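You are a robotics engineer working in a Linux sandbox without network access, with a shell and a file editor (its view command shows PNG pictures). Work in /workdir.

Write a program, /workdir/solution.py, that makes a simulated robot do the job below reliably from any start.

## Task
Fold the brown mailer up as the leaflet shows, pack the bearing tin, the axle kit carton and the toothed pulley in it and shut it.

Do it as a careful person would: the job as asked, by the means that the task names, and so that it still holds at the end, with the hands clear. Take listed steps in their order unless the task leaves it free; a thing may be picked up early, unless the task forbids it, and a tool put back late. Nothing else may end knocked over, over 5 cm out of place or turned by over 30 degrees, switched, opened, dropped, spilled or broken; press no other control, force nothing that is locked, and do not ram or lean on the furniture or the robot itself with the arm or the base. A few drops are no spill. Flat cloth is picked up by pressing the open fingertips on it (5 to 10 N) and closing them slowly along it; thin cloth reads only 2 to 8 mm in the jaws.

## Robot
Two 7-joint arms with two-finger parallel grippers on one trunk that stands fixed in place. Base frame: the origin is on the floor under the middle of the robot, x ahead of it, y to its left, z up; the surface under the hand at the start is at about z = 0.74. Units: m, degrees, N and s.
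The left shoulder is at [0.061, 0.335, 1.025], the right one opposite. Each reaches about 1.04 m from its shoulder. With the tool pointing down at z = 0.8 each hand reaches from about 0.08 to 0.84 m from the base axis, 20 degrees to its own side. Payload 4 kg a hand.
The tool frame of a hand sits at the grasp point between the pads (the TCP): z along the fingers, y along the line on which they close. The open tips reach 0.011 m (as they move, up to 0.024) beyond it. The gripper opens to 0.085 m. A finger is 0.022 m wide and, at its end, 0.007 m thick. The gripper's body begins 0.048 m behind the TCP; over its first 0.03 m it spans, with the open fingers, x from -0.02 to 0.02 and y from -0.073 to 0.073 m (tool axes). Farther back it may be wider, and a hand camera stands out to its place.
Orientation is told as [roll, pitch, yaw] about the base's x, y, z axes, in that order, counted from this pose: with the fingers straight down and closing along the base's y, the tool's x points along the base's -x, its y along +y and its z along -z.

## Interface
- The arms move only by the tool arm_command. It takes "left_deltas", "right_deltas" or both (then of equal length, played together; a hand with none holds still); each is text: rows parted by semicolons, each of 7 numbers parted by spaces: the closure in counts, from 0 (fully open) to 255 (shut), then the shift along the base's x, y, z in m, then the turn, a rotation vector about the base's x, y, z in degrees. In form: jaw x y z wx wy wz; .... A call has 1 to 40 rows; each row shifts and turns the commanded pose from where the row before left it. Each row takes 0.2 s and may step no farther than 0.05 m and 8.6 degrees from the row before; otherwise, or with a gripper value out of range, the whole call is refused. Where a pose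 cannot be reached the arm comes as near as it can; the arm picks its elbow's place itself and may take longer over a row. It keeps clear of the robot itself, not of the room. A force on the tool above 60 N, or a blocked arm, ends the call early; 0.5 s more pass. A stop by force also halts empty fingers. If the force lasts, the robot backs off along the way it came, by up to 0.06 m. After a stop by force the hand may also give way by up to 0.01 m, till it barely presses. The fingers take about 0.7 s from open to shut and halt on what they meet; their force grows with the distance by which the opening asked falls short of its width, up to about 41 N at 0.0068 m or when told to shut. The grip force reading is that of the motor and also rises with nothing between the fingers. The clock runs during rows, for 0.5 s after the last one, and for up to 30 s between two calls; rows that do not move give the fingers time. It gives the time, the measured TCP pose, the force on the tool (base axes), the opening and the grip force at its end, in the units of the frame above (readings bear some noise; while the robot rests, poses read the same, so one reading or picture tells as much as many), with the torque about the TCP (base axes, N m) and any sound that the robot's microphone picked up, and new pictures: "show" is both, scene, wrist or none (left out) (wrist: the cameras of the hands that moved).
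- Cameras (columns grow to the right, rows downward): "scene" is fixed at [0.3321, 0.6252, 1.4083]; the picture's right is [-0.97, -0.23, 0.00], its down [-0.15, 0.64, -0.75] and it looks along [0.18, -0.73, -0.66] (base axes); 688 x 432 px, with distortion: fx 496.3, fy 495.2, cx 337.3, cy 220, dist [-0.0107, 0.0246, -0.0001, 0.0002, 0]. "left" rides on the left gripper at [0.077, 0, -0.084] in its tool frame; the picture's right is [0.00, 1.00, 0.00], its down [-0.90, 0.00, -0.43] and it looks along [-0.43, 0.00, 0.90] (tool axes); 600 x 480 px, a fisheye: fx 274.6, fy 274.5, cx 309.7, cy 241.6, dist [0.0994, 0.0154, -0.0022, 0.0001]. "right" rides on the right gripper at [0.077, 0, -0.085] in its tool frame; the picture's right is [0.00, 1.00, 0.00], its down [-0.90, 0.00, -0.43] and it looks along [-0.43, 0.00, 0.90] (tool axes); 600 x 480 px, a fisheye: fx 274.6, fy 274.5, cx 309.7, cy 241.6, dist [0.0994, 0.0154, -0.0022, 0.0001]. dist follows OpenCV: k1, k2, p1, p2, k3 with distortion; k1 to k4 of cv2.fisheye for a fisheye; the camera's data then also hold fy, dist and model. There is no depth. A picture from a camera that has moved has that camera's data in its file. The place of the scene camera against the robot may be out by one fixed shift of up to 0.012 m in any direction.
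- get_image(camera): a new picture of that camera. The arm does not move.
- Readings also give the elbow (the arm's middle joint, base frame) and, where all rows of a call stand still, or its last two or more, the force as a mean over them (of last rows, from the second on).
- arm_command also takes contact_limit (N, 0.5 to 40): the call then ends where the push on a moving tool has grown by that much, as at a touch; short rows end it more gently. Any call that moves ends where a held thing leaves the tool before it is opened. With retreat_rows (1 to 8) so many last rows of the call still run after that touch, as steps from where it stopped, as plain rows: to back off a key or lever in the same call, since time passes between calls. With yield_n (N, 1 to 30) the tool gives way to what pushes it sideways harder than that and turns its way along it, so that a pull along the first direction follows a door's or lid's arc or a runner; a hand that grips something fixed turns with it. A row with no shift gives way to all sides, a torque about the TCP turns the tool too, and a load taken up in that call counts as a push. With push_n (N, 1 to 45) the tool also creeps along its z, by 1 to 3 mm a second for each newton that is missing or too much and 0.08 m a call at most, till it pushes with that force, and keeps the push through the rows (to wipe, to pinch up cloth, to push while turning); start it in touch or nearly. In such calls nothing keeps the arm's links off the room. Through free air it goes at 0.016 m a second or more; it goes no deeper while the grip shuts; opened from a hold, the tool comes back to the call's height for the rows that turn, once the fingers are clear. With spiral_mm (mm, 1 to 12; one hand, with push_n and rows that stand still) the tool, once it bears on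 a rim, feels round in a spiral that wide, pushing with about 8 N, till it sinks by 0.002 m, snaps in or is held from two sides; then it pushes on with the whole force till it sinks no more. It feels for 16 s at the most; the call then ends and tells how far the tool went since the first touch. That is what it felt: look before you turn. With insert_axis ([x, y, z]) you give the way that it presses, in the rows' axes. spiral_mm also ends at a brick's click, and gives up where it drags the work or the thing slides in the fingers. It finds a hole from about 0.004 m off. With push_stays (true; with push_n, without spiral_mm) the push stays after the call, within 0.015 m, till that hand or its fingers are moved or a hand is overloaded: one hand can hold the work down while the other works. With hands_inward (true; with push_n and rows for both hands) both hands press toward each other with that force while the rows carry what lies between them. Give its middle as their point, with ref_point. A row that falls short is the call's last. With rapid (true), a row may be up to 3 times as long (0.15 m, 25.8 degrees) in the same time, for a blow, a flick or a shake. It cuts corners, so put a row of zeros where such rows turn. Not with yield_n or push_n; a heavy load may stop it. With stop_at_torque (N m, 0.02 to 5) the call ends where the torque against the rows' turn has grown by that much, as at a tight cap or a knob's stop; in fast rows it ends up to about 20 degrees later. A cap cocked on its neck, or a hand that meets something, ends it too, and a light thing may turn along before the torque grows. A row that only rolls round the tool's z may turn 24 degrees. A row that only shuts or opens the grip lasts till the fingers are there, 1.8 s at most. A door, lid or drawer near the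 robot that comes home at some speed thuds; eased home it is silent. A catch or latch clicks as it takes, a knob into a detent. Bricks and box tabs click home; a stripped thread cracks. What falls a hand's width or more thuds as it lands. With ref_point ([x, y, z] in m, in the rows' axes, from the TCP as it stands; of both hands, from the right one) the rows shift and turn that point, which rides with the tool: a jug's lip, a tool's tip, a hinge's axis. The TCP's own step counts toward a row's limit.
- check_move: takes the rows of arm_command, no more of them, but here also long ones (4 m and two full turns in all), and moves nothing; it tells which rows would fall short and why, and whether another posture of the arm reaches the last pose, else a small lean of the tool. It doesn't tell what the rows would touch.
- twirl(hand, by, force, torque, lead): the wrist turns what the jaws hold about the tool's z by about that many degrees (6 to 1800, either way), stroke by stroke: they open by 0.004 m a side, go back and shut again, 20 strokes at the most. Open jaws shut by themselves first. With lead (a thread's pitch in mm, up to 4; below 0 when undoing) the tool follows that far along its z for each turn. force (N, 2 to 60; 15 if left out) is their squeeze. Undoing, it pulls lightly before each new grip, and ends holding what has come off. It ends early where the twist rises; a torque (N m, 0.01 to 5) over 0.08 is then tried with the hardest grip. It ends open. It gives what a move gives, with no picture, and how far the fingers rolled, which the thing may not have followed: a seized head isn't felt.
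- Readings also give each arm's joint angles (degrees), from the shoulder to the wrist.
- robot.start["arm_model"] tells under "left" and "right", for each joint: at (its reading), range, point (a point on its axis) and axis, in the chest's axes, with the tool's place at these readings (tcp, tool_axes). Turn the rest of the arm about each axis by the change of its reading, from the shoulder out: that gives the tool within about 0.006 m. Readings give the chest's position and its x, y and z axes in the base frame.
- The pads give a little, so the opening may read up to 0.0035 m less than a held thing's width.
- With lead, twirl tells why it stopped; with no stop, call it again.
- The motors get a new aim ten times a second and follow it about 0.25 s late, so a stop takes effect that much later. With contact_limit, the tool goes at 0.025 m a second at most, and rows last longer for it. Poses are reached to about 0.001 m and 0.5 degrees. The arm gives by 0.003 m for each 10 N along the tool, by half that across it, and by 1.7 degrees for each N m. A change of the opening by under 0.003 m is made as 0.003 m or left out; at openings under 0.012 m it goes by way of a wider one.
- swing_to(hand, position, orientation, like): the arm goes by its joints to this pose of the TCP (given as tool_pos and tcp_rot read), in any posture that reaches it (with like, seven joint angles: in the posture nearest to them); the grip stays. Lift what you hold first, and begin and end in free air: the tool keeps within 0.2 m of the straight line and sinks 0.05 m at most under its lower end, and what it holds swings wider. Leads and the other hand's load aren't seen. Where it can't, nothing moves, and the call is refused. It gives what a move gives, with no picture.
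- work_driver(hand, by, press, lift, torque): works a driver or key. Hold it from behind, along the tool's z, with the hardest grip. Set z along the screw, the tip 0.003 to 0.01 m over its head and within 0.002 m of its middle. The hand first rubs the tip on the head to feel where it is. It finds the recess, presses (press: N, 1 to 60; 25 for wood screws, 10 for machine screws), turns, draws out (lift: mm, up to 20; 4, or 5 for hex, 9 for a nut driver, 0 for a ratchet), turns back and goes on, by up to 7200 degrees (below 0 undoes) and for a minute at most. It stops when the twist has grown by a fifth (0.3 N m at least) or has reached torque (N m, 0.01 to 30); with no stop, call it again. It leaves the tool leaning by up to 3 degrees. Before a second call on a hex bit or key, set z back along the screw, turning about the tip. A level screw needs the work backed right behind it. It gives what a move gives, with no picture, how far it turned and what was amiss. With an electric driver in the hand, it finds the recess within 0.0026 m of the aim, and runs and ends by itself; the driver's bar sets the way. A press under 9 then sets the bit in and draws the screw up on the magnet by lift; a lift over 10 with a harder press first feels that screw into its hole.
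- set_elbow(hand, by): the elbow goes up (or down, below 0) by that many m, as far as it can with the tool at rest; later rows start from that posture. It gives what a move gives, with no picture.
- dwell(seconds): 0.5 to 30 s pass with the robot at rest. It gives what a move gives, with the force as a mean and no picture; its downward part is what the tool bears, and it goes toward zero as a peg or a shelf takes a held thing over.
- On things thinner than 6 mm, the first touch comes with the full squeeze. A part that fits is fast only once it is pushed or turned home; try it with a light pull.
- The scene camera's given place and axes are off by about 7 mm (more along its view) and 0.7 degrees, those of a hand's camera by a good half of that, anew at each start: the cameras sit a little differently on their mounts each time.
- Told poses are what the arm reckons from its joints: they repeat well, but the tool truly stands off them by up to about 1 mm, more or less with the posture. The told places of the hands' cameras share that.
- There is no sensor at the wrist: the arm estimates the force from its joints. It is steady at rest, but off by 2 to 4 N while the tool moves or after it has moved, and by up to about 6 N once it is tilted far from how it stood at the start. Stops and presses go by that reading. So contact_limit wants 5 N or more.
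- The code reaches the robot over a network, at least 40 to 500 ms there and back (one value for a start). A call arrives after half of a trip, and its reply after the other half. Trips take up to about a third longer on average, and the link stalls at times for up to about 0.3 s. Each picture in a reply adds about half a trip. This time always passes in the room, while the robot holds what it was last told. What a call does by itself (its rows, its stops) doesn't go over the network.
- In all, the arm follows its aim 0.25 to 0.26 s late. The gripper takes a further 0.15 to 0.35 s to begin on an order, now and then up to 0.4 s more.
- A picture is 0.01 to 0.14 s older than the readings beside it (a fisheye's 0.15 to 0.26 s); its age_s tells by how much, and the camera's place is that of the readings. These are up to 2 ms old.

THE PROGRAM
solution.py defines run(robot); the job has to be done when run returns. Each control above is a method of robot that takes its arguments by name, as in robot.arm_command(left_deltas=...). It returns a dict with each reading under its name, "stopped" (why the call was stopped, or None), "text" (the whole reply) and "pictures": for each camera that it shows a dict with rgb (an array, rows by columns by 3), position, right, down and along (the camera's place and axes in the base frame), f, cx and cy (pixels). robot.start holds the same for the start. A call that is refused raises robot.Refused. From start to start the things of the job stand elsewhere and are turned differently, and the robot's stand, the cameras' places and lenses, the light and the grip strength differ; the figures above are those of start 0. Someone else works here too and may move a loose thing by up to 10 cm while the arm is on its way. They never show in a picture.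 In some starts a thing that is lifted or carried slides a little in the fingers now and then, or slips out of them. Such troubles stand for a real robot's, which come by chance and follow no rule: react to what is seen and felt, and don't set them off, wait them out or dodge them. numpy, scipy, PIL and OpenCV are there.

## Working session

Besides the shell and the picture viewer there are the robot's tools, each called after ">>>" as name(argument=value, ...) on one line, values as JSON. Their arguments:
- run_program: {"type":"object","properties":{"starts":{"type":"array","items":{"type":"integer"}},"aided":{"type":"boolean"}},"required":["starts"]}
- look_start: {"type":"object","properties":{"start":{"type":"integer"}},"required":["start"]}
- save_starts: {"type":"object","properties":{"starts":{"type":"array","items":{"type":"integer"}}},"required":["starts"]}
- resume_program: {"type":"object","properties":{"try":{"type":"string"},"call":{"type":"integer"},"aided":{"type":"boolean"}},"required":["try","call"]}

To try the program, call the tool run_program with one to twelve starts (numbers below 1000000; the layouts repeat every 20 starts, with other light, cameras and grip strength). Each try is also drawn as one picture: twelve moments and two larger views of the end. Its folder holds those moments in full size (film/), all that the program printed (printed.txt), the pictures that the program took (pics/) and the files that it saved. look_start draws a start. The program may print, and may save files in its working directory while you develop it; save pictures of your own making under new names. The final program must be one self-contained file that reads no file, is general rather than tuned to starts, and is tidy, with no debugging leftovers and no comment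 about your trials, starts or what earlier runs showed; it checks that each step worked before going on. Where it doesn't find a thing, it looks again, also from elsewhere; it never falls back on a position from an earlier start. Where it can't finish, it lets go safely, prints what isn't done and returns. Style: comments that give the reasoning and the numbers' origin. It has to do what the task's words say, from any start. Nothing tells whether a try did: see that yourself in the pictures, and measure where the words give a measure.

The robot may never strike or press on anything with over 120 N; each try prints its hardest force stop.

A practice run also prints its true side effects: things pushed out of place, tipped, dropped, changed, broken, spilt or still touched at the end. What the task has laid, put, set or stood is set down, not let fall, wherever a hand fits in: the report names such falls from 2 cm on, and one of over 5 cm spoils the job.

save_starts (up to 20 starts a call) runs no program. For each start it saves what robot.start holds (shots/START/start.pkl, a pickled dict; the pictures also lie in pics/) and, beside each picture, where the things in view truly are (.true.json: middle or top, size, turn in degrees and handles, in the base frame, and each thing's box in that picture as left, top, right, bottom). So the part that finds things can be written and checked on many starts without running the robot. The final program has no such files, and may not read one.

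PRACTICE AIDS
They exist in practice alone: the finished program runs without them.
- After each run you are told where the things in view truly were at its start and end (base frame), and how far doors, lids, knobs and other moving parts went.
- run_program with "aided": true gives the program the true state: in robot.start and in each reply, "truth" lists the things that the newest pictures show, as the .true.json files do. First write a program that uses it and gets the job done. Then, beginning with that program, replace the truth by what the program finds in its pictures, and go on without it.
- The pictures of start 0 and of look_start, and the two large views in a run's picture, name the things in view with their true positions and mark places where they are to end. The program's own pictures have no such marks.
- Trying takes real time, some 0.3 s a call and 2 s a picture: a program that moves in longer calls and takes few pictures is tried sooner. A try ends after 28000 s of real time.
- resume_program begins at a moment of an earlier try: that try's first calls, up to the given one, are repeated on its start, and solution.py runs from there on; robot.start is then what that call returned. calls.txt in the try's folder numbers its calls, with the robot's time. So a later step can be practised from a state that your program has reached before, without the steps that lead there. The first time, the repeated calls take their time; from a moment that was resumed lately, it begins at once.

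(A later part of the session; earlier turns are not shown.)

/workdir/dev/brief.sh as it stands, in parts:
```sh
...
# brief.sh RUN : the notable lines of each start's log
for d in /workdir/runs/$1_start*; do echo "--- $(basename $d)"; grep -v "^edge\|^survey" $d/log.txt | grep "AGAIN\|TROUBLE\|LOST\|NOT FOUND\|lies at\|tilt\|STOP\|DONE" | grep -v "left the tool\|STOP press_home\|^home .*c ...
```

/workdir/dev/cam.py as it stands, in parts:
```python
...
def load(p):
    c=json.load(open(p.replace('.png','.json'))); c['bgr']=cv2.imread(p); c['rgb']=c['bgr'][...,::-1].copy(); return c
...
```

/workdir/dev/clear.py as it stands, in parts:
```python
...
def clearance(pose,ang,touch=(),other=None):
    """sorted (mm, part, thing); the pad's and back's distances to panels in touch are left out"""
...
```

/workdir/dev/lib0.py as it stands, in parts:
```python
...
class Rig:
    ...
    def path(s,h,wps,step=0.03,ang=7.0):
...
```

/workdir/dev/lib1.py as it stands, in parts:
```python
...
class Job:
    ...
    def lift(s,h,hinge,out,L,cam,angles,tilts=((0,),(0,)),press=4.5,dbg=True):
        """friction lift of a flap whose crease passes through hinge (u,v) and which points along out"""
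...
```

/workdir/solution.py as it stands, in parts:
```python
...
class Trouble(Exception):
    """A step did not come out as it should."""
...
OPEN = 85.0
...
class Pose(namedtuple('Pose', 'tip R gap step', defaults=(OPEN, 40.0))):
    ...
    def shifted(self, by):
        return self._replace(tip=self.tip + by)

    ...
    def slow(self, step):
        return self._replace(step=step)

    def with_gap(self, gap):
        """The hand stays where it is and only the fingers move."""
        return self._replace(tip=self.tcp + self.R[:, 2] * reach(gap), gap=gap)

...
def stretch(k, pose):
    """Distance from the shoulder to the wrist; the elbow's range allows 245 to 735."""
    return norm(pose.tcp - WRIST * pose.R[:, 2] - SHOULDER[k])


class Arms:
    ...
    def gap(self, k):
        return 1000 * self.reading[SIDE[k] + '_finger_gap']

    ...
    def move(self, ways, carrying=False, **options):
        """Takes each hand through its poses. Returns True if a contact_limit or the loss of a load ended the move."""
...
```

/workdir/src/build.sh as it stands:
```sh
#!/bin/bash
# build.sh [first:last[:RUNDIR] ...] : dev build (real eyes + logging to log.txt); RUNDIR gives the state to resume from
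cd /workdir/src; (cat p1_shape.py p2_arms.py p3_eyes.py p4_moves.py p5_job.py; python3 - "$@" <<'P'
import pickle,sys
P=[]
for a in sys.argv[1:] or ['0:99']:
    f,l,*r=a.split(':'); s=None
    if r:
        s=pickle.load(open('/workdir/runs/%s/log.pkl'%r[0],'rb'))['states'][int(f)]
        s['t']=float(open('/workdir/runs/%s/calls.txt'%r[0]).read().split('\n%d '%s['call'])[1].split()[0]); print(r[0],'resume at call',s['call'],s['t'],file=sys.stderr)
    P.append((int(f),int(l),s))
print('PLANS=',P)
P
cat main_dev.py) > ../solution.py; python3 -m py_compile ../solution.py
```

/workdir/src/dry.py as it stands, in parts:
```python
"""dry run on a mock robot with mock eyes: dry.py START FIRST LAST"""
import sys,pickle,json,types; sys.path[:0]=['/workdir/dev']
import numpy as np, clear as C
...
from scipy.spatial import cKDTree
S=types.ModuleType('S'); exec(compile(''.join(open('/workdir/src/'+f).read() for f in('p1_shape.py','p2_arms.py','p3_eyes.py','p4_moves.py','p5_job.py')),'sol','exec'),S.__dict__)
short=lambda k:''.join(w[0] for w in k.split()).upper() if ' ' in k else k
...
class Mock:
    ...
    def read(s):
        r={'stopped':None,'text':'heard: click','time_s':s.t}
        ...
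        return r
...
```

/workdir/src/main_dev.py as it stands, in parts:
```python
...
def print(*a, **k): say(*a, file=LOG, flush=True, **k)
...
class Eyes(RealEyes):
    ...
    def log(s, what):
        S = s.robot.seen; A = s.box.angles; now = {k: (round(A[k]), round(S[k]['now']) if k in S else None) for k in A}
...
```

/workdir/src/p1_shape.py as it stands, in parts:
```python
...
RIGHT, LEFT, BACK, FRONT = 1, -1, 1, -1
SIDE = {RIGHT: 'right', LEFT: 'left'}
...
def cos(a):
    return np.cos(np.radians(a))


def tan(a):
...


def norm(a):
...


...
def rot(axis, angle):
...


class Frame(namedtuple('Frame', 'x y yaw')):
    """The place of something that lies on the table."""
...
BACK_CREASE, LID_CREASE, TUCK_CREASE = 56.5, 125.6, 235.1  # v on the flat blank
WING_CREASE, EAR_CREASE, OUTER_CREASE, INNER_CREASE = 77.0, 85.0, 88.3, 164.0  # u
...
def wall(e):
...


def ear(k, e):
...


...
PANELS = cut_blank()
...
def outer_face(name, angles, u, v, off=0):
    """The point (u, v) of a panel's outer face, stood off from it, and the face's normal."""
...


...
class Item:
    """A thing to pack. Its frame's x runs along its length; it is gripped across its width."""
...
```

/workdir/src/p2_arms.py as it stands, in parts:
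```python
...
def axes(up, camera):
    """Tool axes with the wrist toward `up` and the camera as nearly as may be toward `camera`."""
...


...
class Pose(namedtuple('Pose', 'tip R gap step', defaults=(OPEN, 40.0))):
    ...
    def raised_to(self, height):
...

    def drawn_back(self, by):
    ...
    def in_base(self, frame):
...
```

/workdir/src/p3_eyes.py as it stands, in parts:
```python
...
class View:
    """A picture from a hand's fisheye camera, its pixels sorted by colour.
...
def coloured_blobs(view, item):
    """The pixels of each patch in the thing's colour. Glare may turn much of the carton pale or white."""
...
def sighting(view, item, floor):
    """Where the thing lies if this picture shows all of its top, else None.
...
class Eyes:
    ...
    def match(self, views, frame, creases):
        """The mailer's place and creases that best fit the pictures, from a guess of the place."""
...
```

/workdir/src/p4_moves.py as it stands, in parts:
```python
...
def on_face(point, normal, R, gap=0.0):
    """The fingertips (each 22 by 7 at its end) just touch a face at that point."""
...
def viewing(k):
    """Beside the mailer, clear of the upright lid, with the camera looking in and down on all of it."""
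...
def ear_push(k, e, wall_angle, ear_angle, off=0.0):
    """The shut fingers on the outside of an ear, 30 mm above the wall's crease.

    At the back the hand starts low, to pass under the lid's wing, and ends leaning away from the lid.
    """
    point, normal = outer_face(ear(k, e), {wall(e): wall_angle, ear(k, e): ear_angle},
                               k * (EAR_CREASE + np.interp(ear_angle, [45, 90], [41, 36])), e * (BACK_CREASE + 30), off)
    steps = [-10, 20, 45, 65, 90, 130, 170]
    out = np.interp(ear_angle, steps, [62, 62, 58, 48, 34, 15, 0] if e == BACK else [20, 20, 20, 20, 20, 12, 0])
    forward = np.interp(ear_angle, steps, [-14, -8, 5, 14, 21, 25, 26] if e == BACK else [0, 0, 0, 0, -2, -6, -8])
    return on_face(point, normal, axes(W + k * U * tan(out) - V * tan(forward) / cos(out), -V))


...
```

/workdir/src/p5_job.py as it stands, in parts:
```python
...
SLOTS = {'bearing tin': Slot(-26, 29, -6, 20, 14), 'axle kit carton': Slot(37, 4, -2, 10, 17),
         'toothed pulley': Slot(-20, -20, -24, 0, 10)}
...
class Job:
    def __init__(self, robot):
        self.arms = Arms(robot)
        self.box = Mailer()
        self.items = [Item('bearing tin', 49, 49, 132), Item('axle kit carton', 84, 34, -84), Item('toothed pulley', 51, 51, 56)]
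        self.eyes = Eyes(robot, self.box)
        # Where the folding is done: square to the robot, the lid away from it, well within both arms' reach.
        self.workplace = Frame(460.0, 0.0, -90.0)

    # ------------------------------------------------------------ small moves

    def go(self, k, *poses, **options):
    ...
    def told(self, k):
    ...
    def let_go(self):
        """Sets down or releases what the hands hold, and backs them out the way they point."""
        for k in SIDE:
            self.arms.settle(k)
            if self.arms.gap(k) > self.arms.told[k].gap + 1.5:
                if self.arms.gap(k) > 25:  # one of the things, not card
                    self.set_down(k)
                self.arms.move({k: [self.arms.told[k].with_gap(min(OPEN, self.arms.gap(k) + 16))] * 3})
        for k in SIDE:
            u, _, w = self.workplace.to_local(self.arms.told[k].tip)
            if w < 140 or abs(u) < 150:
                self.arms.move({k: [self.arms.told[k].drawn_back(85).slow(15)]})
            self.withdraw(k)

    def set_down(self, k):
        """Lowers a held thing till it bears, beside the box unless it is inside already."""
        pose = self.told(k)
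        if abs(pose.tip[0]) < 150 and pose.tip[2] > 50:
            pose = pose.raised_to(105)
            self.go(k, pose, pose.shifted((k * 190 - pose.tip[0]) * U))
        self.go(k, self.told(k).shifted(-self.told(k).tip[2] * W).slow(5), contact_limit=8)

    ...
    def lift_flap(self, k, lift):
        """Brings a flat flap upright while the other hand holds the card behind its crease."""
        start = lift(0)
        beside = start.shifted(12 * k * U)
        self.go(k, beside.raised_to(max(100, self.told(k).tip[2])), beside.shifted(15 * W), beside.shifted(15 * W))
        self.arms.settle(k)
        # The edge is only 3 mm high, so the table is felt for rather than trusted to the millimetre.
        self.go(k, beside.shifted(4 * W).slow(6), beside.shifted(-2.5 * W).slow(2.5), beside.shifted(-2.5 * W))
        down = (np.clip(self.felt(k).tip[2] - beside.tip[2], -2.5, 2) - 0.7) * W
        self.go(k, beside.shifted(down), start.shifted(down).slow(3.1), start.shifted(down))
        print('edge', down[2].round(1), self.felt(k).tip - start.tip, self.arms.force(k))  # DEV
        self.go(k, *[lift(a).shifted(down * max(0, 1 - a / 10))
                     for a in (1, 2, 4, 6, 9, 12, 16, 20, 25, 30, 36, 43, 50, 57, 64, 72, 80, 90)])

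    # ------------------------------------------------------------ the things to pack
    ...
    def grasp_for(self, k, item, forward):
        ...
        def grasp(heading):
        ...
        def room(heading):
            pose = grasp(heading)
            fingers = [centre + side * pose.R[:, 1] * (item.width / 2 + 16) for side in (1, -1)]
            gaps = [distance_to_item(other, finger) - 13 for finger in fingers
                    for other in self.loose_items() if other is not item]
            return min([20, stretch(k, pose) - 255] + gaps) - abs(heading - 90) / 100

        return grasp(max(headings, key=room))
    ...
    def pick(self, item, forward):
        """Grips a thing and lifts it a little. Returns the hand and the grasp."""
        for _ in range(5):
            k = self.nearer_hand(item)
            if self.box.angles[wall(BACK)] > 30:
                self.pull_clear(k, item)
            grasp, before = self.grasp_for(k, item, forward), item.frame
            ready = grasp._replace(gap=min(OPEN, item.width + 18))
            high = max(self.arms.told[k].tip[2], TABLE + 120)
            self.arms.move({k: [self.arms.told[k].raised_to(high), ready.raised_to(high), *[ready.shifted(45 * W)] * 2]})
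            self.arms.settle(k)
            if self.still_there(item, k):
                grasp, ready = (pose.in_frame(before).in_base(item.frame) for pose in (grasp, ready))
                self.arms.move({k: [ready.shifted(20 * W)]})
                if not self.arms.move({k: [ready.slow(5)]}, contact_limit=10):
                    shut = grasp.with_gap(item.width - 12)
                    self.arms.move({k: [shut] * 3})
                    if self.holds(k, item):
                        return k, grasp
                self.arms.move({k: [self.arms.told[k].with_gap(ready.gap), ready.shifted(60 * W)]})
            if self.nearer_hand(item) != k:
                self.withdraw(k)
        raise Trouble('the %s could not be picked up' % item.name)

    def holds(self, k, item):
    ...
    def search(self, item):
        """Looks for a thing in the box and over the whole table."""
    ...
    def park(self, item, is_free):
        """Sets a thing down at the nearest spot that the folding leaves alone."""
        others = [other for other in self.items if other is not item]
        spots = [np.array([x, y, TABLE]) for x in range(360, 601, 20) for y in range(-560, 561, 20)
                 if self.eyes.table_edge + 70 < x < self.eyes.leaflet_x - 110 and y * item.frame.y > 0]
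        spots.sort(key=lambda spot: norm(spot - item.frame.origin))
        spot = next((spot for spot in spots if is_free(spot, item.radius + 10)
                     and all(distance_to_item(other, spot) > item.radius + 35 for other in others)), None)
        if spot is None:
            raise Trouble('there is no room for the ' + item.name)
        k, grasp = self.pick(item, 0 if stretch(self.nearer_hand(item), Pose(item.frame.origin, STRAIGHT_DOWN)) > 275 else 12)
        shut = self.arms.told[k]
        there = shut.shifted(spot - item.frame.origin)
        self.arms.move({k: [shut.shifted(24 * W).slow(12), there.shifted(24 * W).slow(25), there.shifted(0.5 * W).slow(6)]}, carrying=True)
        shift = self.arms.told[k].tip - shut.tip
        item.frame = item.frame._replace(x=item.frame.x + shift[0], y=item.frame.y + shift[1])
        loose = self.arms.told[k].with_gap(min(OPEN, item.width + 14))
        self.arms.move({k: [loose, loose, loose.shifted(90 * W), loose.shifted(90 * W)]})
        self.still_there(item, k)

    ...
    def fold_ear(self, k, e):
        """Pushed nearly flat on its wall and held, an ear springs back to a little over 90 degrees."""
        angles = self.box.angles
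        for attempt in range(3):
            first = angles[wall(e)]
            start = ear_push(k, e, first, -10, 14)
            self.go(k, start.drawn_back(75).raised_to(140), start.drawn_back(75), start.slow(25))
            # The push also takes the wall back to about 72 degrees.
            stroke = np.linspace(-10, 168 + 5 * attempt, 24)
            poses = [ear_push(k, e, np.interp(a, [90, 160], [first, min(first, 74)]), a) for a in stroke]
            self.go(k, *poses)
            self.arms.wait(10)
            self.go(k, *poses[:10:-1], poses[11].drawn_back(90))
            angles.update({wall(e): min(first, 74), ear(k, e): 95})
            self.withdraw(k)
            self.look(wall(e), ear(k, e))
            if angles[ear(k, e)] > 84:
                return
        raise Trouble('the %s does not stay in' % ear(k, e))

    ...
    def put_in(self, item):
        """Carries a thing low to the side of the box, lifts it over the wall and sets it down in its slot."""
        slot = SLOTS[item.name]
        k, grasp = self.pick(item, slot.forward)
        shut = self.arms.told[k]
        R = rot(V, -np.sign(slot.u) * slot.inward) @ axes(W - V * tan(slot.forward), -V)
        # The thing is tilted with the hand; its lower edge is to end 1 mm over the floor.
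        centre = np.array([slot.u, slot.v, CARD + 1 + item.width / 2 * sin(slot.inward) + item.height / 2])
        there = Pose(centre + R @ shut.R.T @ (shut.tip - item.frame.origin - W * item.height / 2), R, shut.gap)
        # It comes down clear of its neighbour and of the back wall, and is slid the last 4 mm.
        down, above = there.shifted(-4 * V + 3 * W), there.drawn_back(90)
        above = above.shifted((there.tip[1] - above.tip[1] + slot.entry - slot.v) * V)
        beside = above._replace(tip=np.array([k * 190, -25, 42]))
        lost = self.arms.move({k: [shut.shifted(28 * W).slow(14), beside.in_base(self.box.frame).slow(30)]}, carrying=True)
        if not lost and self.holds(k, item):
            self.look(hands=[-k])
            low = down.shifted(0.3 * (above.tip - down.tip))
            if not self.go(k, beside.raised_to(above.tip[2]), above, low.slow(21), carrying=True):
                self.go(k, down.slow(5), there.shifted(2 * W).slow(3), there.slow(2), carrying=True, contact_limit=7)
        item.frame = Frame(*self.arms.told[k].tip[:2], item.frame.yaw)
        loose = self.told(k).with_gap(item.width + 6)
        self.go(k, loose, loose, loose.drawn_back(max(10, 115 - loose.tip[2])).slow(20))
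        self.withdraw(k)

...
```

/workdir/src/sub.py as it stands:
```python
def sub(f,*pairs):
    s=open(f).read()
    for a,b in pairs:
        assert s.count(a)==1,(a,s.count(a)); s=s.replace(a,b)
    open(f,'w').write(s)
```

```bash
cd /workdir; python3 - <<'P'
import re,glob,numpy as np
def rows(d):
    for l in open(d+'/joints.txt'):
        m=re.match(r'(\d+) (\S+) (\S*) (.*)',l); v=[list(map(int,x.split())) for x in re.findall(r'\[([^\]]*)\]',l)]
        yield int(m[1]),m[2],m[3],v
for d in sorted(glob.glob('runs/039_*')+glob.glob('runs/040_*'))[:8]:
    R=[r for r in rows(d) if r[2].startswith('lift_flap')]
    print(d[-2:],*['%s->%s'%(R[i-1][3][3],R[i][3][3]) for i in (3,7) if i<len(R)],R[-1][3][0])
P
cd src; python3 dry.py 0 2 5
```

```text
44 [26, 43, 7, 104, -22, 33, -2]->[16, 39, -4, 104, -30, 34, 7] [-8, 51, -54, 121, 64, 37, 90]->[-16, 51, -63, 122, 62, 31, 94] [0, 46, -34, 123, -8, 6, 77]
45 [28, 48, 15, 91, -28, 42, 2]->[20, 44, 7, 92, -36, 44, 10] [-2, 46, -43, 121, 53, 29, 101]->[-13, 46, -55, 122, 49, 25, 107] [1, 46, -33, 124, -13, 4, 80]
46 [20, 48, 3, 90, -15, 41, -8]->[11, 45, -7, 90, -22, 41, 0] [-7, 48, -49, 121, 59, 33, 98]->[-16, 49, -60, 122, 55, 28, 104] [2, 46, -33, 125, -15, 3, 80]
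47 [20, 46, -1, 95, -11, 37, -10]->[10, 44, -12, 95, -18, 38, -3] [-9, 50, -53, 121, 62, 36, 95]->[-17, 51, -62, 122, 58, 30, 101] [2, 46, -33, 124, -10, 3, 74]
48 [32, 40, 11, 113, -30, 29, 5]->[21, 35, 0, 113, -39, 31, 14] [3, 42, -38, 126, 52, 24, 98]->[-9, 42, -51, 127, 50, 19, 103] [1, 45, -35, 129, -14, 0, 79]
49 [28, 50, 17, 88, -29, 46, 6]->[21, 46, 8, 88, -36, 47, 12] [-2, 45, -41, 121, 50, 28, 106]->[-14, 44, -54, 121, 43, 26, 115] [3, 45, -32, 124, -18, 4, 82]
50 [25, 49, 10, 88, -22, 44, 0]->[18, 46, 2, 89, -30, 44, 7] [-6, 48, -48, 121, 58, 32, 98]->[-15, 48, -58, 122, 54, 27, 103] [1, 46, -33, 124, -13, 4, 79]
51 [29, 44, 13, 101, -28, 36, 2]->[21, 40, 4, 102, -37, 37, 11] [-6, 49, -50, 121, 61, 34, 93]->[-15, 49, -59, 122, 58, 28, 98] [0, 46, -34, 123, -6, 6, 73]
== find the things
== raise the back wall
edge -3.2 [ 0.    0.   -3.18] [0 0 0]
   take_ear<raise_wall 8 HANDS=21@2
   carry_back<raise_wall 2 r RBE=2/foll@1
== raise the front wall
edge -3.2 [ 0.    0.   -3.19] [0 0 0]
   take_ear<raise_wall 8 HANDS=16@2
== fold the right ears in
   fold_ear<fold_ears 24 r lid=4/box@23 r RLW=4/box@23
   fold_ear<fold_ears 16 r lid=4/box@0 r RLW=4/box@0
   fold_ear<fold_ears 24 r RFE=4/foll@0
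== fold the left ears in
   fold_ear<fold_ears 17 l LFE=2/foll@16
   true_back_wall<fold_ears 28 l LLW=-2/foll@24
   true_back_wall<fold_ears 6 l LLW=5/foll@2
time 368.4
```

```bash
cd /workdir; ls dev; python3 - <<'P'
import pickle,numpy as np
s=pickle.load(open('shots/0/start.pkl','rb')); m=s['arm_model']['left']
print(type(m), m.keys() if isinstance(m,dict) else len(m))
print({k:(v if k!='joints' else [(j['at'],j['range']) for j in v]) for k,v in m.items()})
P
python3 - <<'P'
import re,glob,numpy as np,collections
def rows(d):
    for l in open(d+'/joints.txt'):
        m=re.match(r'(\d+) (\S+) (\S*) (.*)',l); v=[list(map(int,x.split())) for x in re.findall(r'\[([^\]]*)\]',l)]
        yield int(m[1]),m[2],m[3],v
S=collections.defaultdict(list)
for d in sorted(glob.glob('/workdir/runs/039_*')+glob.glob('/workdir/runs/040_*')):
    for r in rows(d):
        for h in (0,3):
            q=r[3][h]
            if abs(q[6])>160 or r[3][h+1][2]<1120 or q[3]>140 or abs(q[5])>110 or abs(q[4])>150: S[(r[2],'LR'[h//3])].append(q+[r[3][h+1][2]])
for k,v in S.items(): v=np.array(v); print(k,len(v),v.min(0),v.max(0))
P
```

```text
ba.py
brief.sh
cam.py
clear.py
e1.py
e10.py
e2.py
e3.py
e4.py
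e5.py
e6.py
e7.py
e8.py
e9.py
geo.py
geom.py
grip.py
job.py
leaf.py
lib0.py
lib1.py
looks.py
mk.sh
moves.py
outl.py
sh.py
sheet.py
t1.py
t2.py
t3.py
t4.py
t5.py
top.py
v
vis.py
<class 'dict'> dict_keys(['at', 'range', 'point', 'axis', 'slides', 'tcp', 'tool_axes'])
{'at': [7.47, 20.98, -31.64, 80.51, 10.94, 81.57, 141.05], 'range': [[-175.0, 175.0], [-126.0, 126.0], [-175.0, 175.0], [2.0, 145.0], [-175.0, 175.0], [-117.0, 117.0], [-175.0, 175.0]], 'point': [[0.06, 0.33, -0.1284], [0.0607, 0.3353, 0.0], [0.1362, 0.3319, 0.1964], [0.2071, 0.3171, 0.3941], [0.3635, 0.1823, 0.3647], [0.4448, 0.1163, 0.3492], [0.4447, 0.1161, 0.1817]], 'axis': [[0.0, 0.0, -1.0], [0.1299, 0.9915, 0.0], [0.355, -0.0465, 0.9337], [0.5963, 0.7804, -0.1879], [0.7687, -0.6226, -0.1467], [0.6294, 0.7771, -0.0001], [-0.0001, 0.0, -1.0]], 'slides': [False, False, False, False, False, False, False], 'tcp': [0.4447, 0.1161, 0.0396], 'tool_axes': [[-1.0, 0.001, 0.0001], [0.001, 1.0, 0.0], [-0.0001, 0.0, -1.0]]}
('raise_wall', 'R') 37 [-70  78 -71  93  -9   9  51 953] [ -40  101  -56  120   40   47  145 1118]
('withdraw<raise_wall', 'R') 21 [-60  80 -67  93  -9  23  88 953] [ -40  101  -56  118   27   40  114 1099]
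('carry_back<raise_wall', 'R') 15 [-60  80 -68  96 -10  26  89 953] [ -41  101  -56  117   27   36  112 1099]
('wait<raise_wall', 'R') 9 [ -48   78  -63  113   -8    8   50 1102] [ -45   80  -56  121   40   20  145 1118]
('fold_ear<fold_ears', 'R') 12 [-40 100 -94  69  33  64 165 920] [-35 105 -83  79  44  73 172 960]
('fold_ear<fold_ears', 'L') 14 [-37 100 -91  63  33  68 171 933] [-32 104 -83  73  40  75 173 957]
('true_back_wall<fold_ears', 'L') 24 [ -19   78  -45   25  -20   82   14 1022] [ -11   91  -33   62   -9  109   22 1115]
('wait<true_back_wall', 'L') 12 [ -14   78  -45   49  -20   82   14 1075] [ -11   84  -36   62  -11   88   20 1115]
('fork_side<roll_side', 'R') 36 [-68  85 -86 105  41  40 149 938] [ -60  103  -72  115   56   57  163 1070]
('fork_side<roll_side', 'L') 36 [-68  87 -92 102  41  44 148 903] [ -58  108  -76  112   60   65  165 1051]
('fold_wing<shut', 'L') 48 [ -45   81  -81   96  -17   28   86 1002] [ -39   94  -65  105   18   38  115 1099]
('shut', 'L') 24 [ -44   80  -81   96  -17   30   86 1009] [ -40   93  -65  105   17   38  114 1100]
('withdraw<look_at_lid', 'L') 36 [-53  81 -81  96 -17   3  86 949] [ -40  101  -65  126   43   38  146 1099]
('fold_wing<shut', 'R') 24 [ -43   78  -72   96  -25   30   99 1050] [ -39   87  -62  105   -1   36  122 1117]
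('wait<shut', 'L') 12 [ -44   81  -80   96  -17   30   86 1009] [ -40   93  -65  105   17   38  114 1099]
('wait<shut', 'R') 12 [ -43   78  -72   96  -25   32   99 1059] [ -40   86  -62  105   -2   36  121 1117]
('shut', 'R') 6 [ -56   79  -72   94  -12   49  100 1074] [ -53   84  -65   98    0   52  111 1114]
('tuck_in<shut', 'L') 60 [-57  94 -78 117   6  -3 111 882] [-50 111 -65 129  59  14 162 998]
('withdraw<tuck_in', 'L') 12 [-57 105 -74 120  25  -3 128 882] [-55 111 -65 129  59  10 162 922]
('press_lid<shut', 'L') 24 [-70 104 -80 120  25  -3 128 858] [-55 114 -65 130  59  25 162 927]
('take_ear<raise_wall', 'R') 2 [  75   36   42  141   64  -22   69 1361] [  75   36   42  141   65  -22   70 1362]
('withdraw<take_ear', 'R') 1 [  75   36   42  141   65  -22   69 1362] [  75   36   42  141   65  -22   69 1362]
('press<take_ear', 'R') 1 [  75   36   42  141   65  -22   69 1362] [  75   36   42  141   65  -22   69 1362]
('bear_down<press', 'R') 1 [  75   36   42  141   65  -22   69 1362] [  75   36   42  141   65  -22   69 1362]
('let_go', 'L') 5 [-40  98 -87  61  32  69 172 947] [-36 102 -84  71  36  82 175 976]
('withdraw<let_go', 'L') 2 [-37 100 -85  69  33  69 172 946] [-36 102 -84  71  36  71 173 956]
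```

```bash
cd /workdir; cat > dev/ik.py <<'P'
import pickle,sys,numpy as np
sys.path.insert(0,'/workdir/dev')
exec(''.join(open('/workdir/src/'+f).read() for f in('p1_shape.py','p2_arms.py','p3_eyes.py','p4_moves.py')))
np.set_printoptions(precision=1,suppress=True,linewidth=200)
M=pickle.load(open('/workdir/shots/0/start.pkl','rb'))['arm_model']
def fk(k,q):
    m=M[SIDE[k]]; R=np.eye(3); t=np.zeros(3); ax=[]; pt=[]
    for a,p,d in zip(m['axis'],m['point'],np.subtract(q,m['at'])):
        p=1000*np.array(p); ax.append(R@a); pt.append(R@p+t); r=rot(a,d); t=R@(p-r@p)+t; R=R@r
    return R@(1000*np.array(m['tcp']))+t+[0,0,1025], R@np.array(m['tool_axes']).T, np.array(ax), np.array(pt)+[0,0,1025]
def track(k,q,poses):
    q=np.array(q,float); out=[]
    for pose in poses:
        for _ in range(300):
            p,R,ax,pt=fk(k,q); e=np.r_[pose.tcp-p,300*Rotation.from_matrix(pose.R@R.T).as_rotvec()]
            if norm(e)<.2: break
            J=np.vstack([np.cross(ax,p-pt).T,300*ax.T]); q+=np.degrees(np.linalg.pinv(J)@(e*min(1,10/norm(e))))
        out.append((q.copy(),fk(k,q)[3][3][2]))
    return out
P
cd dev; python3 - <<'P'
from ik import *
import clear as C
F=Frame(470,0,-90)
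def ear_push(k, e, wall_angle, ear_angle, off=0.0,c=0):
    point, normal = outer_face(ear(k, e), {wall(e): wall_angle, ear(k, e): ear_angle}, k * (EAR_CREASE + np.interp(ear_angle, [45, 90], [41, 36])), e * (BACK_CREASE + 30), off)
    steps = [-10, 20, 45, 65, 90, 130, 170]
    out = np.interp(ear_angle, steps, [62, 62, 58, 48, 34, 15, 0]); forward = np.interp(ear_angle, steps, [-14, -8, 5, 14, 21, 25, 26])
    return on_face(point, normal, axes(W + k * U * tan(out) - V * tan(forward) / cos(out), -V+np.interp(ear_angle,[20,90],[c,0])*W))
k=LEFT
for c in (0,.4,.6,.8):
    A=[-10,-10,5,20,35,45,55,65,90,130]; P=[ear_push(k,BACK,83,a,14*(i==0),c) for i,a in enumerate(A)]
    way=[viewing(k),P[0].drawn_back(75).raised_to(140),P[0].drawn_back(75)]+P
    r=track(k,[-47,48,-54,110,-5,40,95],[p.in_base(F) for p in way])
    print(c,'j7',[round(q[6]) for q,z in r[1:]],'elbow',[round(z) for q,z in r[1::3]])
    for p,a in zip(P,A):
        ang={n:0 for n in PANELS}; ang.update({wall(BACK):83,wall(FRONT):83,ear(k,BACK):a,ear(k,FRONT):-8})
        print('  ',a,[(round(d),pt,''.join(w[0] for w in t.split())) for d,pt,t in C.clearance(p,ang,(ear(k,BACK),)) if d<13][:4],end='')
    print()
P
```

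```text
0 j7 [174, 179, 177, 177, 175, 174, 169, 165, 159, 154, 151, 155] elbow [1060, 994, 1031, 1195]
   -10 []   -10 [(10, 'foll', 'lbe')]   5 []   20 []   35 []   45 []   55 []   65 []   90 []   130 [(12, 'foll', 'lbe')]
0.4 j7 [159, 164, 162, 162, 161, 160, 159, 157, 154, 151, 151, 155] elbow [1079, 1014, 1049, 1194]
   -10 []   -10 [(11, 'foll', 'lbe')]   5 []   20 []   35 []   45 []   55 []   65 []   90 []   130 [(12, 'foll', 'lbe')]
0.6 j7 [152, 157, 156, 156, 155, 154, 154, 154, 151, 150, 151, 155] elbow [1087, 1022, 1056, 1194]
   -10 []   -10 [(11, 'foll', 'lbe')]   5 []   20 []   35 []   45 []   55 []   65 []   90 []   130 [(12, 'foll', 'lbe')]
0.8 j7 [147, 152, 151, 150, 150, 149, 150, 150, 149, 148, 151, 155] elbow [1093, 1029, 1063, 1194]
   -10 []   -10 [(11, 'foll', 'lbe')]   5 []   20 []   35 []   45 []   55 []   65 []   90 []   130 [(12, 'foll', 'lbe')]
```

```bash
cd /workdir; for d in runs/037_* runs/039_* runs/040_*; do echo -n "${d: -2}: "; python3 - $d <<'P'
import re,sys
L=open(sys.argv[1]+'/log.txt').read().split('\n'); out=[]; last=None
for l in L:
    if l.startswith('== '): out.append('|'+l.split()[1]) if int(l.split()[1]) in (1,2,8) else None
    m=re.match(r'#(\d+) (\S+) (bear|axle|toot) (.*)',l)
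    if m and 'lies_inside' not in m[2]:
        t=re.search(r'true \((-?\d+) (-?\d+)',l)
        out.append('%s:%s%s'%(m[2].replace('still_there<','')[:4],m[3][0],'(%s,%s)'%t.groups() if t else '')+('?' if 'NOT' in l else ''))
print(' '.join(out))
P
done; grep -h "LOST\| [0-9][0-9]% \| [5-9]% " runs/039_*/log.txt runs/040_*/log.txt | cut -c1-140 | head -20
```

```text
40: surv:b(429,243) surv:a(413,-395) surv:t(521,-379) |1 pick:b(429,243) park:b(420,339) |2 |8 pick:b(420,339) pick:a(413,-395) pick:t(521,-379)
41: surv:b(405,327) surv:a(383,-326) surv:t(452,-285) |1 pick:b(405,327) park:b(400,339) pick:a(383,-326) park:a(381,-380) pick:t(452,-285) park:t(481,-360) |2 |8 pick:b(400,339) pick:a(381,-380) pick:t(481,-360)
42: surv:b(411,342) surv:a(368,-309) surv:t(450,-322) |1 pick:t(450,-322) park:t(461,-362) pick:a(368,-309) park:a(361,-401) |2 |8 pick:b(411,342) pick:a(361,-401) pick:t(461,-362)
43: surv:b(465,377) surv:a(469,-220) surv:t(568,-251) |1 pick:t(568,-251) park:t(560,-359) pick:a(469,-220) park:a(438,-379) |2 |8 pick:b(465,377) pick:a(438,-379) pick:t(560,-359)
44: surv:b(353,375) surv:a(319,-217) surv:t(406,-261) |1 pick:t(406,-261) park:t(400,-359) pick:a(319,-217) park:a(360,-460) |2 |8 pick:b(353,375) pick:a(360,-460) pick:t(400,-359)
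45: surv:b(456,397) surv:a(396,-254) surv:t(505,-194) |1 pick:a(377,-308) pick:a(377,-308) park:a(399,-378) pick:t(505,-194) park:t(499,-359) |2 |8 pick:b(456,397) pick:a(399,-378) pick:t(499,-359)
46: surv:b(473,263) surv:a(485,-393) surv:t(585,-370) |1 pick:b(473,263) park:b(480,340) |2 |8 pick:b(554,329) pick:b(564,327) pick:b(564,327) pick:a(485,-393) pick:t(585,-370)
47: surv:b(410,399) surv:a(356,-185) surv:t(479,-206) |1 pick:b(410,399) park:b(380,422) pick:t(479,-206) park:t(477,-265) pick:t(477,-265) park:t(478,-263) pick:t(478,-263) park:t(480,-357) pick:a(356,-185) park:a(361,-380) |2 |8 pick:b(380,422) pick:a(361,-380) pick:t(480,-357)
48: surv:b(325,238) surv:a(325,-444) surv:t(426,-400) |1 pick:b(342,308) pick:b(342,308) park:b(360,342) |2 |8 pick:b(360,342) pick:a(325,-444) pick:t(426,-400)
49: surv:b(447,200) surv:a(441,-357) surv:t(527,-395) |1 pick:b(447,200) park:b(440,340) |2 |8 pick:b(440,340) pick:a(441,-357) pick:t(527,-395)
50: surv:b(413,362) surv:a(434,-305) surv:t(547,-260) |1 pick:a(434,-305) park:a(439,-377) pick:t(547,-260) park:t(540,-357) |2 |8 pick:b(482,367) pick:b(503,369) pick:b(503,369) pick:a(439,-377) pick:t(540,-357)
51: surv:b(331,245) surv:a(298,-382) surv:t(400,-372) |1 pick:b(331,245) park:b(361,341) |2 |8 pick:b(361,341) pick:a(298,-382) pick:t(400,-372)
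52: surv:b(356,379) surv:a(390,-207) surv:t(482,-230) |1 pick:t(482,-230) park:t(480,-360) pick:a(390,-207) park:a(360,-381) |2 |8 pick:b(356,379) pick:a(360,-381) pick:t(480,-360)
53: surv:b(513,252) surv:a(455,-354) surv:t(565,-364) |1 pick:b(513,252) park:b(521,338) |2 |8 pick:b(521,338) pick:a(455,-354) pick:t(565,-364)
54: surv:b(352,383) surv:a(305,-260) surv:t(420,-258) |1 pick:t(420,-258) park:t(421,-359) pick:a(305,-260) park:a(361,-461) |2 |8 pick:b(352,383) pick:a(361,-461) pick:t(421,-359)
55: surv:b(350,292) surv:a(298,-279) surv:t(428,-317) |1 pick:t(428,-317) park:t(441,-360) pick:b(350,292) park:b(361,339) pick:a(298,-279) park:a(359,-440) |2 |8 pick:b(361,339) pick:a(359,-440) pick:t(441,-360)
```

```bash
cd /workdir/src; python3 - <<'P'
from sub import sub
sub('p4_moves.py',
('''    At the back the hand starts low, to pass under the lid's wing, and ends leaning away from the lid.
''','''    At the back the hand starts low, to pass under the lid's wing, and ends leaning away from the lid.
    While it is low its camera is turned up, or the wrist's last joint would run into its stop.
'''),
('''    return on_face(point, normal, axes(W + k * U * tan(out) - V * tan(forward) / cos(out), -V))
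''','''    camera = W * np.interp(out, [34, 62], [0, 0.55]) - V
    return on_face(point, normal, axes(W + k * U * tan(out) - V * tan(forward) / cos(out), camera))
'''))
sub('p5_job.py',
('''start.drawn_back(75).raised_to(140), start.drawn_back(75), start.slow(25))''','''start.drawn_back(75).raised_to(140), start.drawn_back(75).slow(28), start.slow(20))'''),
('''        self.go(k, *[lift(a).shifted(down * max(0, 1 - a / 10))
                     for a in (1, 2, 4, 6, 9, 12, 16, 20, 25, 30, 36, 43, 50, 57, 64, 72, 80, 90)])
''','''        stroke = (1, 2, 4, 6, 9, 12, 16, 20, 25, 30, 36, 43, 50, 57, 64, 72, 80, 90)
        if self.go(k, *[lift(a).shifted(down * max(0, 1 - a / 10)) for a in stroke], contact_limit=25):
            raise Trouble('the fingertip did not get under the card')
'''),
('''        self.workplace = Frame(460.0, 0.0, -90.0)
''','''        self.workplace = Frame(460.0, 0.0, -90.0)
        self.carried = dict.fromkeys(SIDE)
'''),
('''            if self.arms.gap(k) > self.arms.told[k].gap + 1.5:
                if self.arms.gap(k) > 25:  # one of the things, not card
                    self.set_down(k)
                self.arms.move({k: [self.arms.told[k].with_gap(min(OPEN, self.arms.gap(k) + 16))] * 3})
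''','''            if self.carried[k] and self.holds(k, self.carried[k]):
                self.set_down(k)
            if self.arms.gap(k) > self.arms.told[k].gap + 1.5:
                self.release(k, self.arms.gap(k) + 16)
'''),
('''    def set_down(self, k):
''','''    def release(self, k, gap):
        self.arms.move({k: [self.arms.told[k].with_gap(min(OPEN, gap))] * 2})
        self.carried[k] = None

    def set_down(self, k):
'''),
('''                    if self.holds(k, item):
                        return k, grasp
''','''                    if self.holds(k, item):
                        self.carried[k] = item
                        return k
'''),
('''        """Grips a thing and lifts it a little. Returns the hand and the grasp."""''','''        """Grips a thing where it lies, and returns the hand that has it."""'''),
('''        k, grasp = self.pick(item, 0 if''','''        k = self.pick(item, 0 if'''),
('''        k, grasp = self.pick(item, slot.forward)''','''        k = self.pick(item, slot.forward)'''),
('''        loose = self.arms.told[k].with_gap(min(OPEN, item.width + 14))
        self.arms.move({k: [loose, loose, loose.shifted(90 * W), loose.shifted(90 * W)]})
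''','''        self.release(k, item.width + 14)
        self.arms.move({k: [self.arms.told[k].shifted(90 * W)] * 2})
'''),
('''        loose = self.told(k).with_gap(item.width + 6)
        self.go(k, loose, loose, loose.drawn_back(max(10, 115 - loose.tip[2])).slow(20))
''','''        self.release(k, item.width + 6)
        self.go(k, self.told(k).drawn_back(max(10, 115 - self.told(k).tip[2])).slow(20))
'''),
('''            return min([20, stretch(k, pose) - 255] + gaps) - abs(heading - 90) / 100
''','''            gaps += [self.eyes.leaflet_x - finger[0] - 13 for finger in fingers]
            return min([20, stretch(k, pose) - 255] + gaps) - abs(heading - 90) / 100
'''))
P
sed -i "s/'r lid=-1//" dry.py; python3 dry.py 0 4 5; ./build.sh 8:11:040_start50; cat >> ../solution.py <<'E'

_put = Job.put_in
def put(self, item):
    slot = SLOTS[item.name]; go = self.go
    if item.name[0] == 'b' and not hasattr(self, 'dropped'):
        self.dropped = 1
        def hack(k, *p, **o):
            if o.get('carrying') and 'contact_limit' not in o:
                go(k, p[0], p[1], p[1].with_gap(80), p[1].with_gap(80)); return True
            return go(k, *p, **o)
        self.go = hack
    if item.name[0] == 'a': SLOTS[item.name] = slot._replace(v=-8, entry=-7, u=43)
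    if item.name[0] == 't': SLOTS[item.name] = slot._replace(u=-36, inward=18)
    _put(self, item); SLOTS[item.name] = slot; self.go = go
Job.put_in = put
E
```

```text
== find the things
== fold the right ears in
   fold_ear<fold_ears 24 r RFE=2/foll@0
== fold the left ears in
   fold_ear<fold_ears 18 l LFE=6/foll@17
   fold_ear<fold_ears 24 l LFE=-1/foll@0
   true_back_wall<fold_ears 28 l LLW=-2/foll@24
   true_back_wall<fold_ears 6 l LLW=5/foll@2
time 194.80000000000007040_start50 resume at call 218 546.7
```

>>> resume_program(try="040_start50", call=218, aided=true)

```text
start 50: the program ran to its end; ended at 1019 s after 208 calls; force stops 0; side effects: spares tin was dropped, not set down; bearing tin was let fall 7 cm into its place; picture: runs/041_start50/film.png
truly, at the start (base frame, m): brown mailer middle [0.463, 0.014, 0.741], turned -86.0 degrees; bearing tin middle [0.413, 0.362, 0.748], turned -91.0 degrees; brown mailer inside top [0.467, 0.014, 0.743], turned -86.0 degrees; axle kit carton middle [0.434, -0.305, 0.748], turned -79.0 degrees; toothed pulley middle [0.547, -0.26, 0.748], turned -85.0 degrees; brown mailer left back ear middle [0.544, 0.13, 0.741], turned to 0.0 degrees (shut 90.0, open 0.0); brown mailer left outer wall middle [0.454, 0.137, 0.741], turned to -0.0 degrees (shut 90.0, open 0.0); brown mailer left wall top middle [0.451, 0.175, 0.741], turned to 0.0 degrees (shut 90.0, open 0.0); brown mailer left inner wall middle [0.448, 0.212, 0.741], turned to 0.0 degrees (shut 90.0, open 0.0); brown mailer left lid wing middle [0.635, 0.13, 0.741], turned to 0.0 degrees (shut 90.0, open 0.0); brown mailer back wall middle [0.554, 0.021, 0.741], turned to -0.0 degrees (shut 90.0, open 0.0); brown mailer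 left front ear middle [0.365, 0.117, 0.741], turned to -0.0 degrees (shut 90.0, open 0.0); brown mailer right inner wall middle [0.477, -0.183, 0.741], turned to 0.0 degrees (shut 90.0, open 0.0); brown mailer lid middle [0.643, 0.027, 0.741], turned to -0.0 degrees (shut 90.0, open 0.0); brown mailer right wall top middle [0.474, -0.146, 0.741], turned to 0.0 degrees (shut 90.0, open 0.0); brown mailer right outer wall middle [0.472, -0.109, 0.741], turned to -0.0 degrees (shut 90.0, open 0.0)
truly, at the end (base frame, m): brown mailer right wall top middle [0.477, -0.077, 0.81], turned to 92.1 degrees (shut 90.0, open 0.0); brown mailer left wall top middle [0.478, 0.093, 0.81], turned to 93.6 degrees (shut 90.0, open 0.0); brown mailer right outer wall middle [0.477, -0.081, 0.776], turned to 89.6 degrees (shut 90.0, open 0.0); brown mailer left outer wall middle [0.478, 0.096, 0.776], turned to 89.6 degrees (shut 90.0, open 0.0); brown mailer right inner wall middle [0.477, -0.074, 0.776], turned to 87.3 degrees (shut 90.0, open 0.0); brown mailer right lid wing middle [0.479, -0.068, 0.783], turned to 92.2 degrees (shut 90.0, open 0.0); brown mailer left inner wall middle [0.478, 0.089, 0.776], turned to 85.8 degrees (shut 90.0, open 0.0); brown mailer left lid wing middle [0.479, 0.079, 0.783], turned to 103.2 degrees (shut 90.0, open 0.0); brown mailer lid middle [0.478, 0.008, 0.808], turned to 91.5 degrees (shut 90.0, open 0.0); brown mailer front wall middle [0.421, 0.008, 0.776], turned to 89.4 degrees (shut 90.0, open 0.0); brown mailer back wall middle [0.533, 0.008, 0.776], turned to 90.9 degrees (shut 90.0, open 0.0)
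truly, parts that move: brown mailer left back ear turns from 90 (shut) to 0 (open) degrees: 0 at the start, -19.2 to 167 on the way, 89.5 at the end; brown mailer left outer wall turns from 90 (shut) to 0 (open) degrees: -0 at the start, -1.6 to 90.4 on the way, 89.6 at the end; brown mailer left wall top turns from 90 (shut) to 0 (open) degrees: 0 at the start, -0.4 to 99 on the way, 93.6 at the end; brown mailer left inner wall turns from 90 (shut) to 0 (open) degrees: 0 at the start, -0.1 to 108.1 on the way, 85.8 at the end; brown mailer left lid wing turns from 90 (shut) to 0 (open) degrees: 0 at the start, 0 to 172 on the way, 103.2 at the end; brown mailer back wall turns from 90 (shut) to 0 (open) degrees: -0 at the start, -0.1 to 144.6 on the way, 90.9 at the end; brown mailer left front ear turns from 90 (shut) to 0 (open) degrees: -0 at the start, -18.6 to 168.1 on the way, 89.5 at the end; brown mailer right inner wall turns from 90 (shut) to 0 (open) degrees: 0 at the start, 0 to 111.6 on the way, 87.3 at the end
DONE
```

```bash
cd /workdir; sed 's/left_tool_pos.*//' runs/041_start50/log.txt | grep -v "look_at_lid\|get_ready" | cut -c1-130; grep "drag<pack\|bear_down" runs/041_start50/joints.txt | awk '{print $1,$3}' | tr '\n' ' ' | cut -c1-10 >/dev/null
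```

```text
== 8 pack the bearing tin t=547 call=218
#222 still_there<pick bear (468 366 58) true (484 367 -89)
#224 still_there<pick bear (501 367 67) true (503 369 -89)
#226 still_there<pick bear (501 367 83) true (503 369 -89)
#231 put_in<put 0% (474 -0 -91) err -0.2 -2.3 -0.5 
#237 pack 0% (473 -1 -91) err -0.6 -2.7 -0.0 
#240 lies_inside<pack bear (468 2 38) true (468 7 -166)
bearing tin lies at -2.2 -5.0
#243 hold_down<pack 0% (475 1 -91) err 0.5 -1.4 -0.4 FW=90/90
  #247 STOP drag<pack time_s: 595.7; 
#253 pack 0% (475 -7 -91) err -1.0 -2.2 0.1 RBE=90/90
#256 lies_inside<pack bear (498 13 34) true (497 17 -166)
bearing tin lies at -20.2 22.8
== 9 pack the axle kit carton t=615 call=256
#261 still_there<pick axle (440 -380 100) true (439 -377 -80)
#266 put_in<put 0% (475 -7 -91) err -1.0 -1.9 -0.0 
#273 pack 0% (473 -7 -92) err -0.2 -2.4 0.5 
#276 lies_inside<pack axle NOT FOUND true (463 -52 -1)
axle kit carton lies at 44.1 -10.2
#279 hold_down<pack 0% (473 -7 -92) err -0.2 -2.1 0.2 
  #283 STOP drag<pack time_s: 664.0; 
#289 pack 0% (474 -3 -92) err -0.9 -2.3 0.3 
#292 lies_inside<pack axle (471 -48 179) true (471 -46 -1)
axle kit carton lies at 44.4 -1.8
#295 hold_down<pack 0% (475 -4 -92) err -0.4 -2.6 0.2 
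  #299 STOP drag<pack time_s: 698.4; 
#305 pack 0% (475 -1 -92) err -0.1 -2.4 0.3 
#308 lies_inside<pack axle (475 -42 179) true (475 -41 0)
== 10 pack the toothed pulley t=716 call=308
#313 still_there<pick toot (541 -360 -82) true (540 -357 -85)
#318 put_in<put 0% (475 -1 -92) err -0.3 -2.0 0.3 
#325 pack 0% (475 -1 -92) err -0.1 -2.2 0.4 
#328 lies_inside<pack toot (455 29 70) true (453 37 -2)
toothed pulley lies at -30.1 -20.9
#331 hold_down<pack 0% (476 -0 -92) err 1.0 -1.2 -0.1 
AGAIN the left hand came down -7 mm off the card
#340 lies_inside<pack toot (453 34 70) true (452 42 -2)
toothed pulley lies at -30.0 -21.7
#343 hold_down<pack 0% (475 4 -92) err 0.9 -0.8 -0.4 
  #347 STOP drag<pack time_s: 783.1; 
#353 pack 0% (473 3 -92) err -0.6 -2.0 0.0 
#356 lies_inside<pack toot (453 34 71) true (452 42 -2)
toothed pulley lies at -30.2 -21.6
#359 hold_down<pack 1% (474 4 -92) err 0.4 -1.3 -0.3 
  #363 STOP drag<pack time_s: 816.6; 
#369 pack 0% (473 2 -92) err -1.1 -1.8 -0.3 
#372 lies_inside<pack toot (453 33 70) true (452 41 -2)
== 11 shut the lid t=835 call=372
#377 shut 0% (473 2 -92) err -1.1 -1.8 -0.4 
#379 shut 1% (473 1 -92) err -0.2 -2.0 -0.2 BW=89/90
wing gap 6.7
lid [  8.8 -38.4  83.4] [-0.4 -0.9  9.5]
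#410 press_lid<shut 0% (476 4 -90) err -0.8 -1.7 0.0 lid=90 TF=90 LLW=100/103
lid [  9.6 -38.2  83.3] [-2.3 -3.9 15.3]
#418 press_lid<shut 0% (476 5 -90) err -0.7 -2.2 -0.0 
lid [  7.7 -37.3  67.9] [-5.  -6.2 20.8]
#426 press_lid<shut 0% (477 6 -90) err -0.8 -2.2 -0.1 
DONE t=1019
```

```bash
cd /workdir; grep "#347\|#363\|#299" runs/041_start50/log.txt | grep -o "#[0-9]*\|[a-z]*_tool_pos[^;]*\|[a-z]*_wrist_force[^;]*\|stopped in row [0-9]*" | tr '\n' ' '; echo; awk '$1>=346 && $1<=349' runs/041_start50/joints.txt | cut -c1-190; grep -n "get_image" runs/041_start50/calls.txt | awk '$1 ~ /:(327|339|355|275)$/ || 1' | tail -0; python3 - <<'P'
import glob,json,numpy as np
for f in sorted(glob.glob('/workdir/runs/041_start50/pics/*.json')):
    j=json.load(open(f)); p=j.get('position')
    if p and abs(p[1])<.08 and p[2]>.95 and j['along'][2]<-.8: print(f.split('/')[-1],end=' ')
P
```

```text
#299 left_tool_pos: [0.4674, -0.04, 0.7853] left_wrist_force: [-1.8, 0.0, 1.8] right_tool_pos: [0.4498, -0.0877, 0.8307] right_wrist_force: [-3.9, -7.7, 23.2] stopped in row 9 #347 left_tool_pos: [0.4562, 0.0745, 0.8172] left_wrist_force: [0.0, -2.7, 10.7] right_tool_pos: [0.4537, 0.0268, 0.8042] right_wrist_force: [-3.0, -2.5, 2.0] stopped in row 2 #363 left_tool_pos: [0.4563, 0.0757, 0.8195] left_wrist_force: [0.1, -0.8, 15.0] right_tool_pos: [0.4535, 0.0269, 0.7996] right_wrist_force: [-2.5, -0.8, 0.3] stopped in row 4 
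346 arm_command drag<pack [-37  75 -72 113  47  26 137] [ 377  582 1141] [ 0 -2 11] [  8  53 -51  95  46  45 103] [ 393 -292 1280] [-2 -2  1]
347 arm_command drag<pack [-37  75 -72 113  47  26 137] [ 377  582 1140] [ 0 -3 11] [  8  54 -51  95  46  45 103] [ 393 -292 1279] [-3 -2  2]
348 arm_command drag<pack [-37  75 -72 113  47  26 137] [ 377  581 1141] [ 0 -3 10] [  7  54 -50  96  46  44 103] [ 395 -296 1278] [-2 -2  0]
349 arm_command drag<pack [-37  75 -72 113  47  26 137] [ 377  581 1141] [ 0 -3 10] [  0  45 -60  93  37  56 110] [ 352 -339 1327] [1 0 0]
282_right.json 299_right.json 320_left.json 337_left.json 354_left.json 374_right.json 387_right.json 404_right.json 420_right.json 
```

```bash
cd /workdir/dev; python3 - <<'P'
from ik import *
import json
from PIL import Image
tiles=[]
def load(f,h):
    j=json.load(open(f+'.json')); j['rgb']=np.array(Image.open(f+'.png').convert('RGB')); return j
import glob,pickle
it=Item('toothed pulley', 51, 51, 56)
for run,f in (('041_start50','387_right'),('040_start49',None),('040_start55',None),('040_start53',None)):
    st=pickle.load(open('../runs/%s/log.pkl'%run,'rb'))['last']
    if f is None:
        f=[x for x in sorted(glob.glob('../runs/%s/pics/*_right.json'%run)) for j in [json.load(open(x))] if abs(j['position'][1])<.08 and j['position'][2]>.95 and j['along'][2]<-.8][-1].split('/')[-1][:-5]
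    j=load('../runs/%s/pics/%s'%(run,f),1); v=View(1,j,np.array(st['mounts'][1]))
    img=j['rgb'].copy(); m=img.copy()
    for px in coloured_blobs(v,it): m[px[:,1],px[:,0]]=(255,0,255)
    c=np.vstack(coloured_blobs(v,it)).mean(0).astype(int); print(run,f,sighting(v,it,3),v.at)
    tiles.append(np.vstack([cv2.resize((255*(x[c[1]-50:c[1]+50,c[0]-50:c[0]+50]/255)**.6).astype(np.uint8),None,fx=3,fy=3) for x in (img,m)]))
Image.fromarray(np.hstack(tiles)).save('/tmp/a.png')
P
```

```text
041_start50 387_right Frame(x=np.float64(452.88421035638754), y=np.float64(33.84478057174619), yaw=np.float64(70.07815064010035)) [ 431.3  -22.8 1028.6]
040_start49 337_right None [ 441.9  -17.4 1029.7]
040_start55 338_right None [ 436.8  -27.2 1027.1]
040_start53 305_right Frame(x=np.float64(454.45378590079576), y=np.float64(20.61215960595869), yaw=np.float64(61.17976012477565)) [ 433.   -20.1 1031.5]
```

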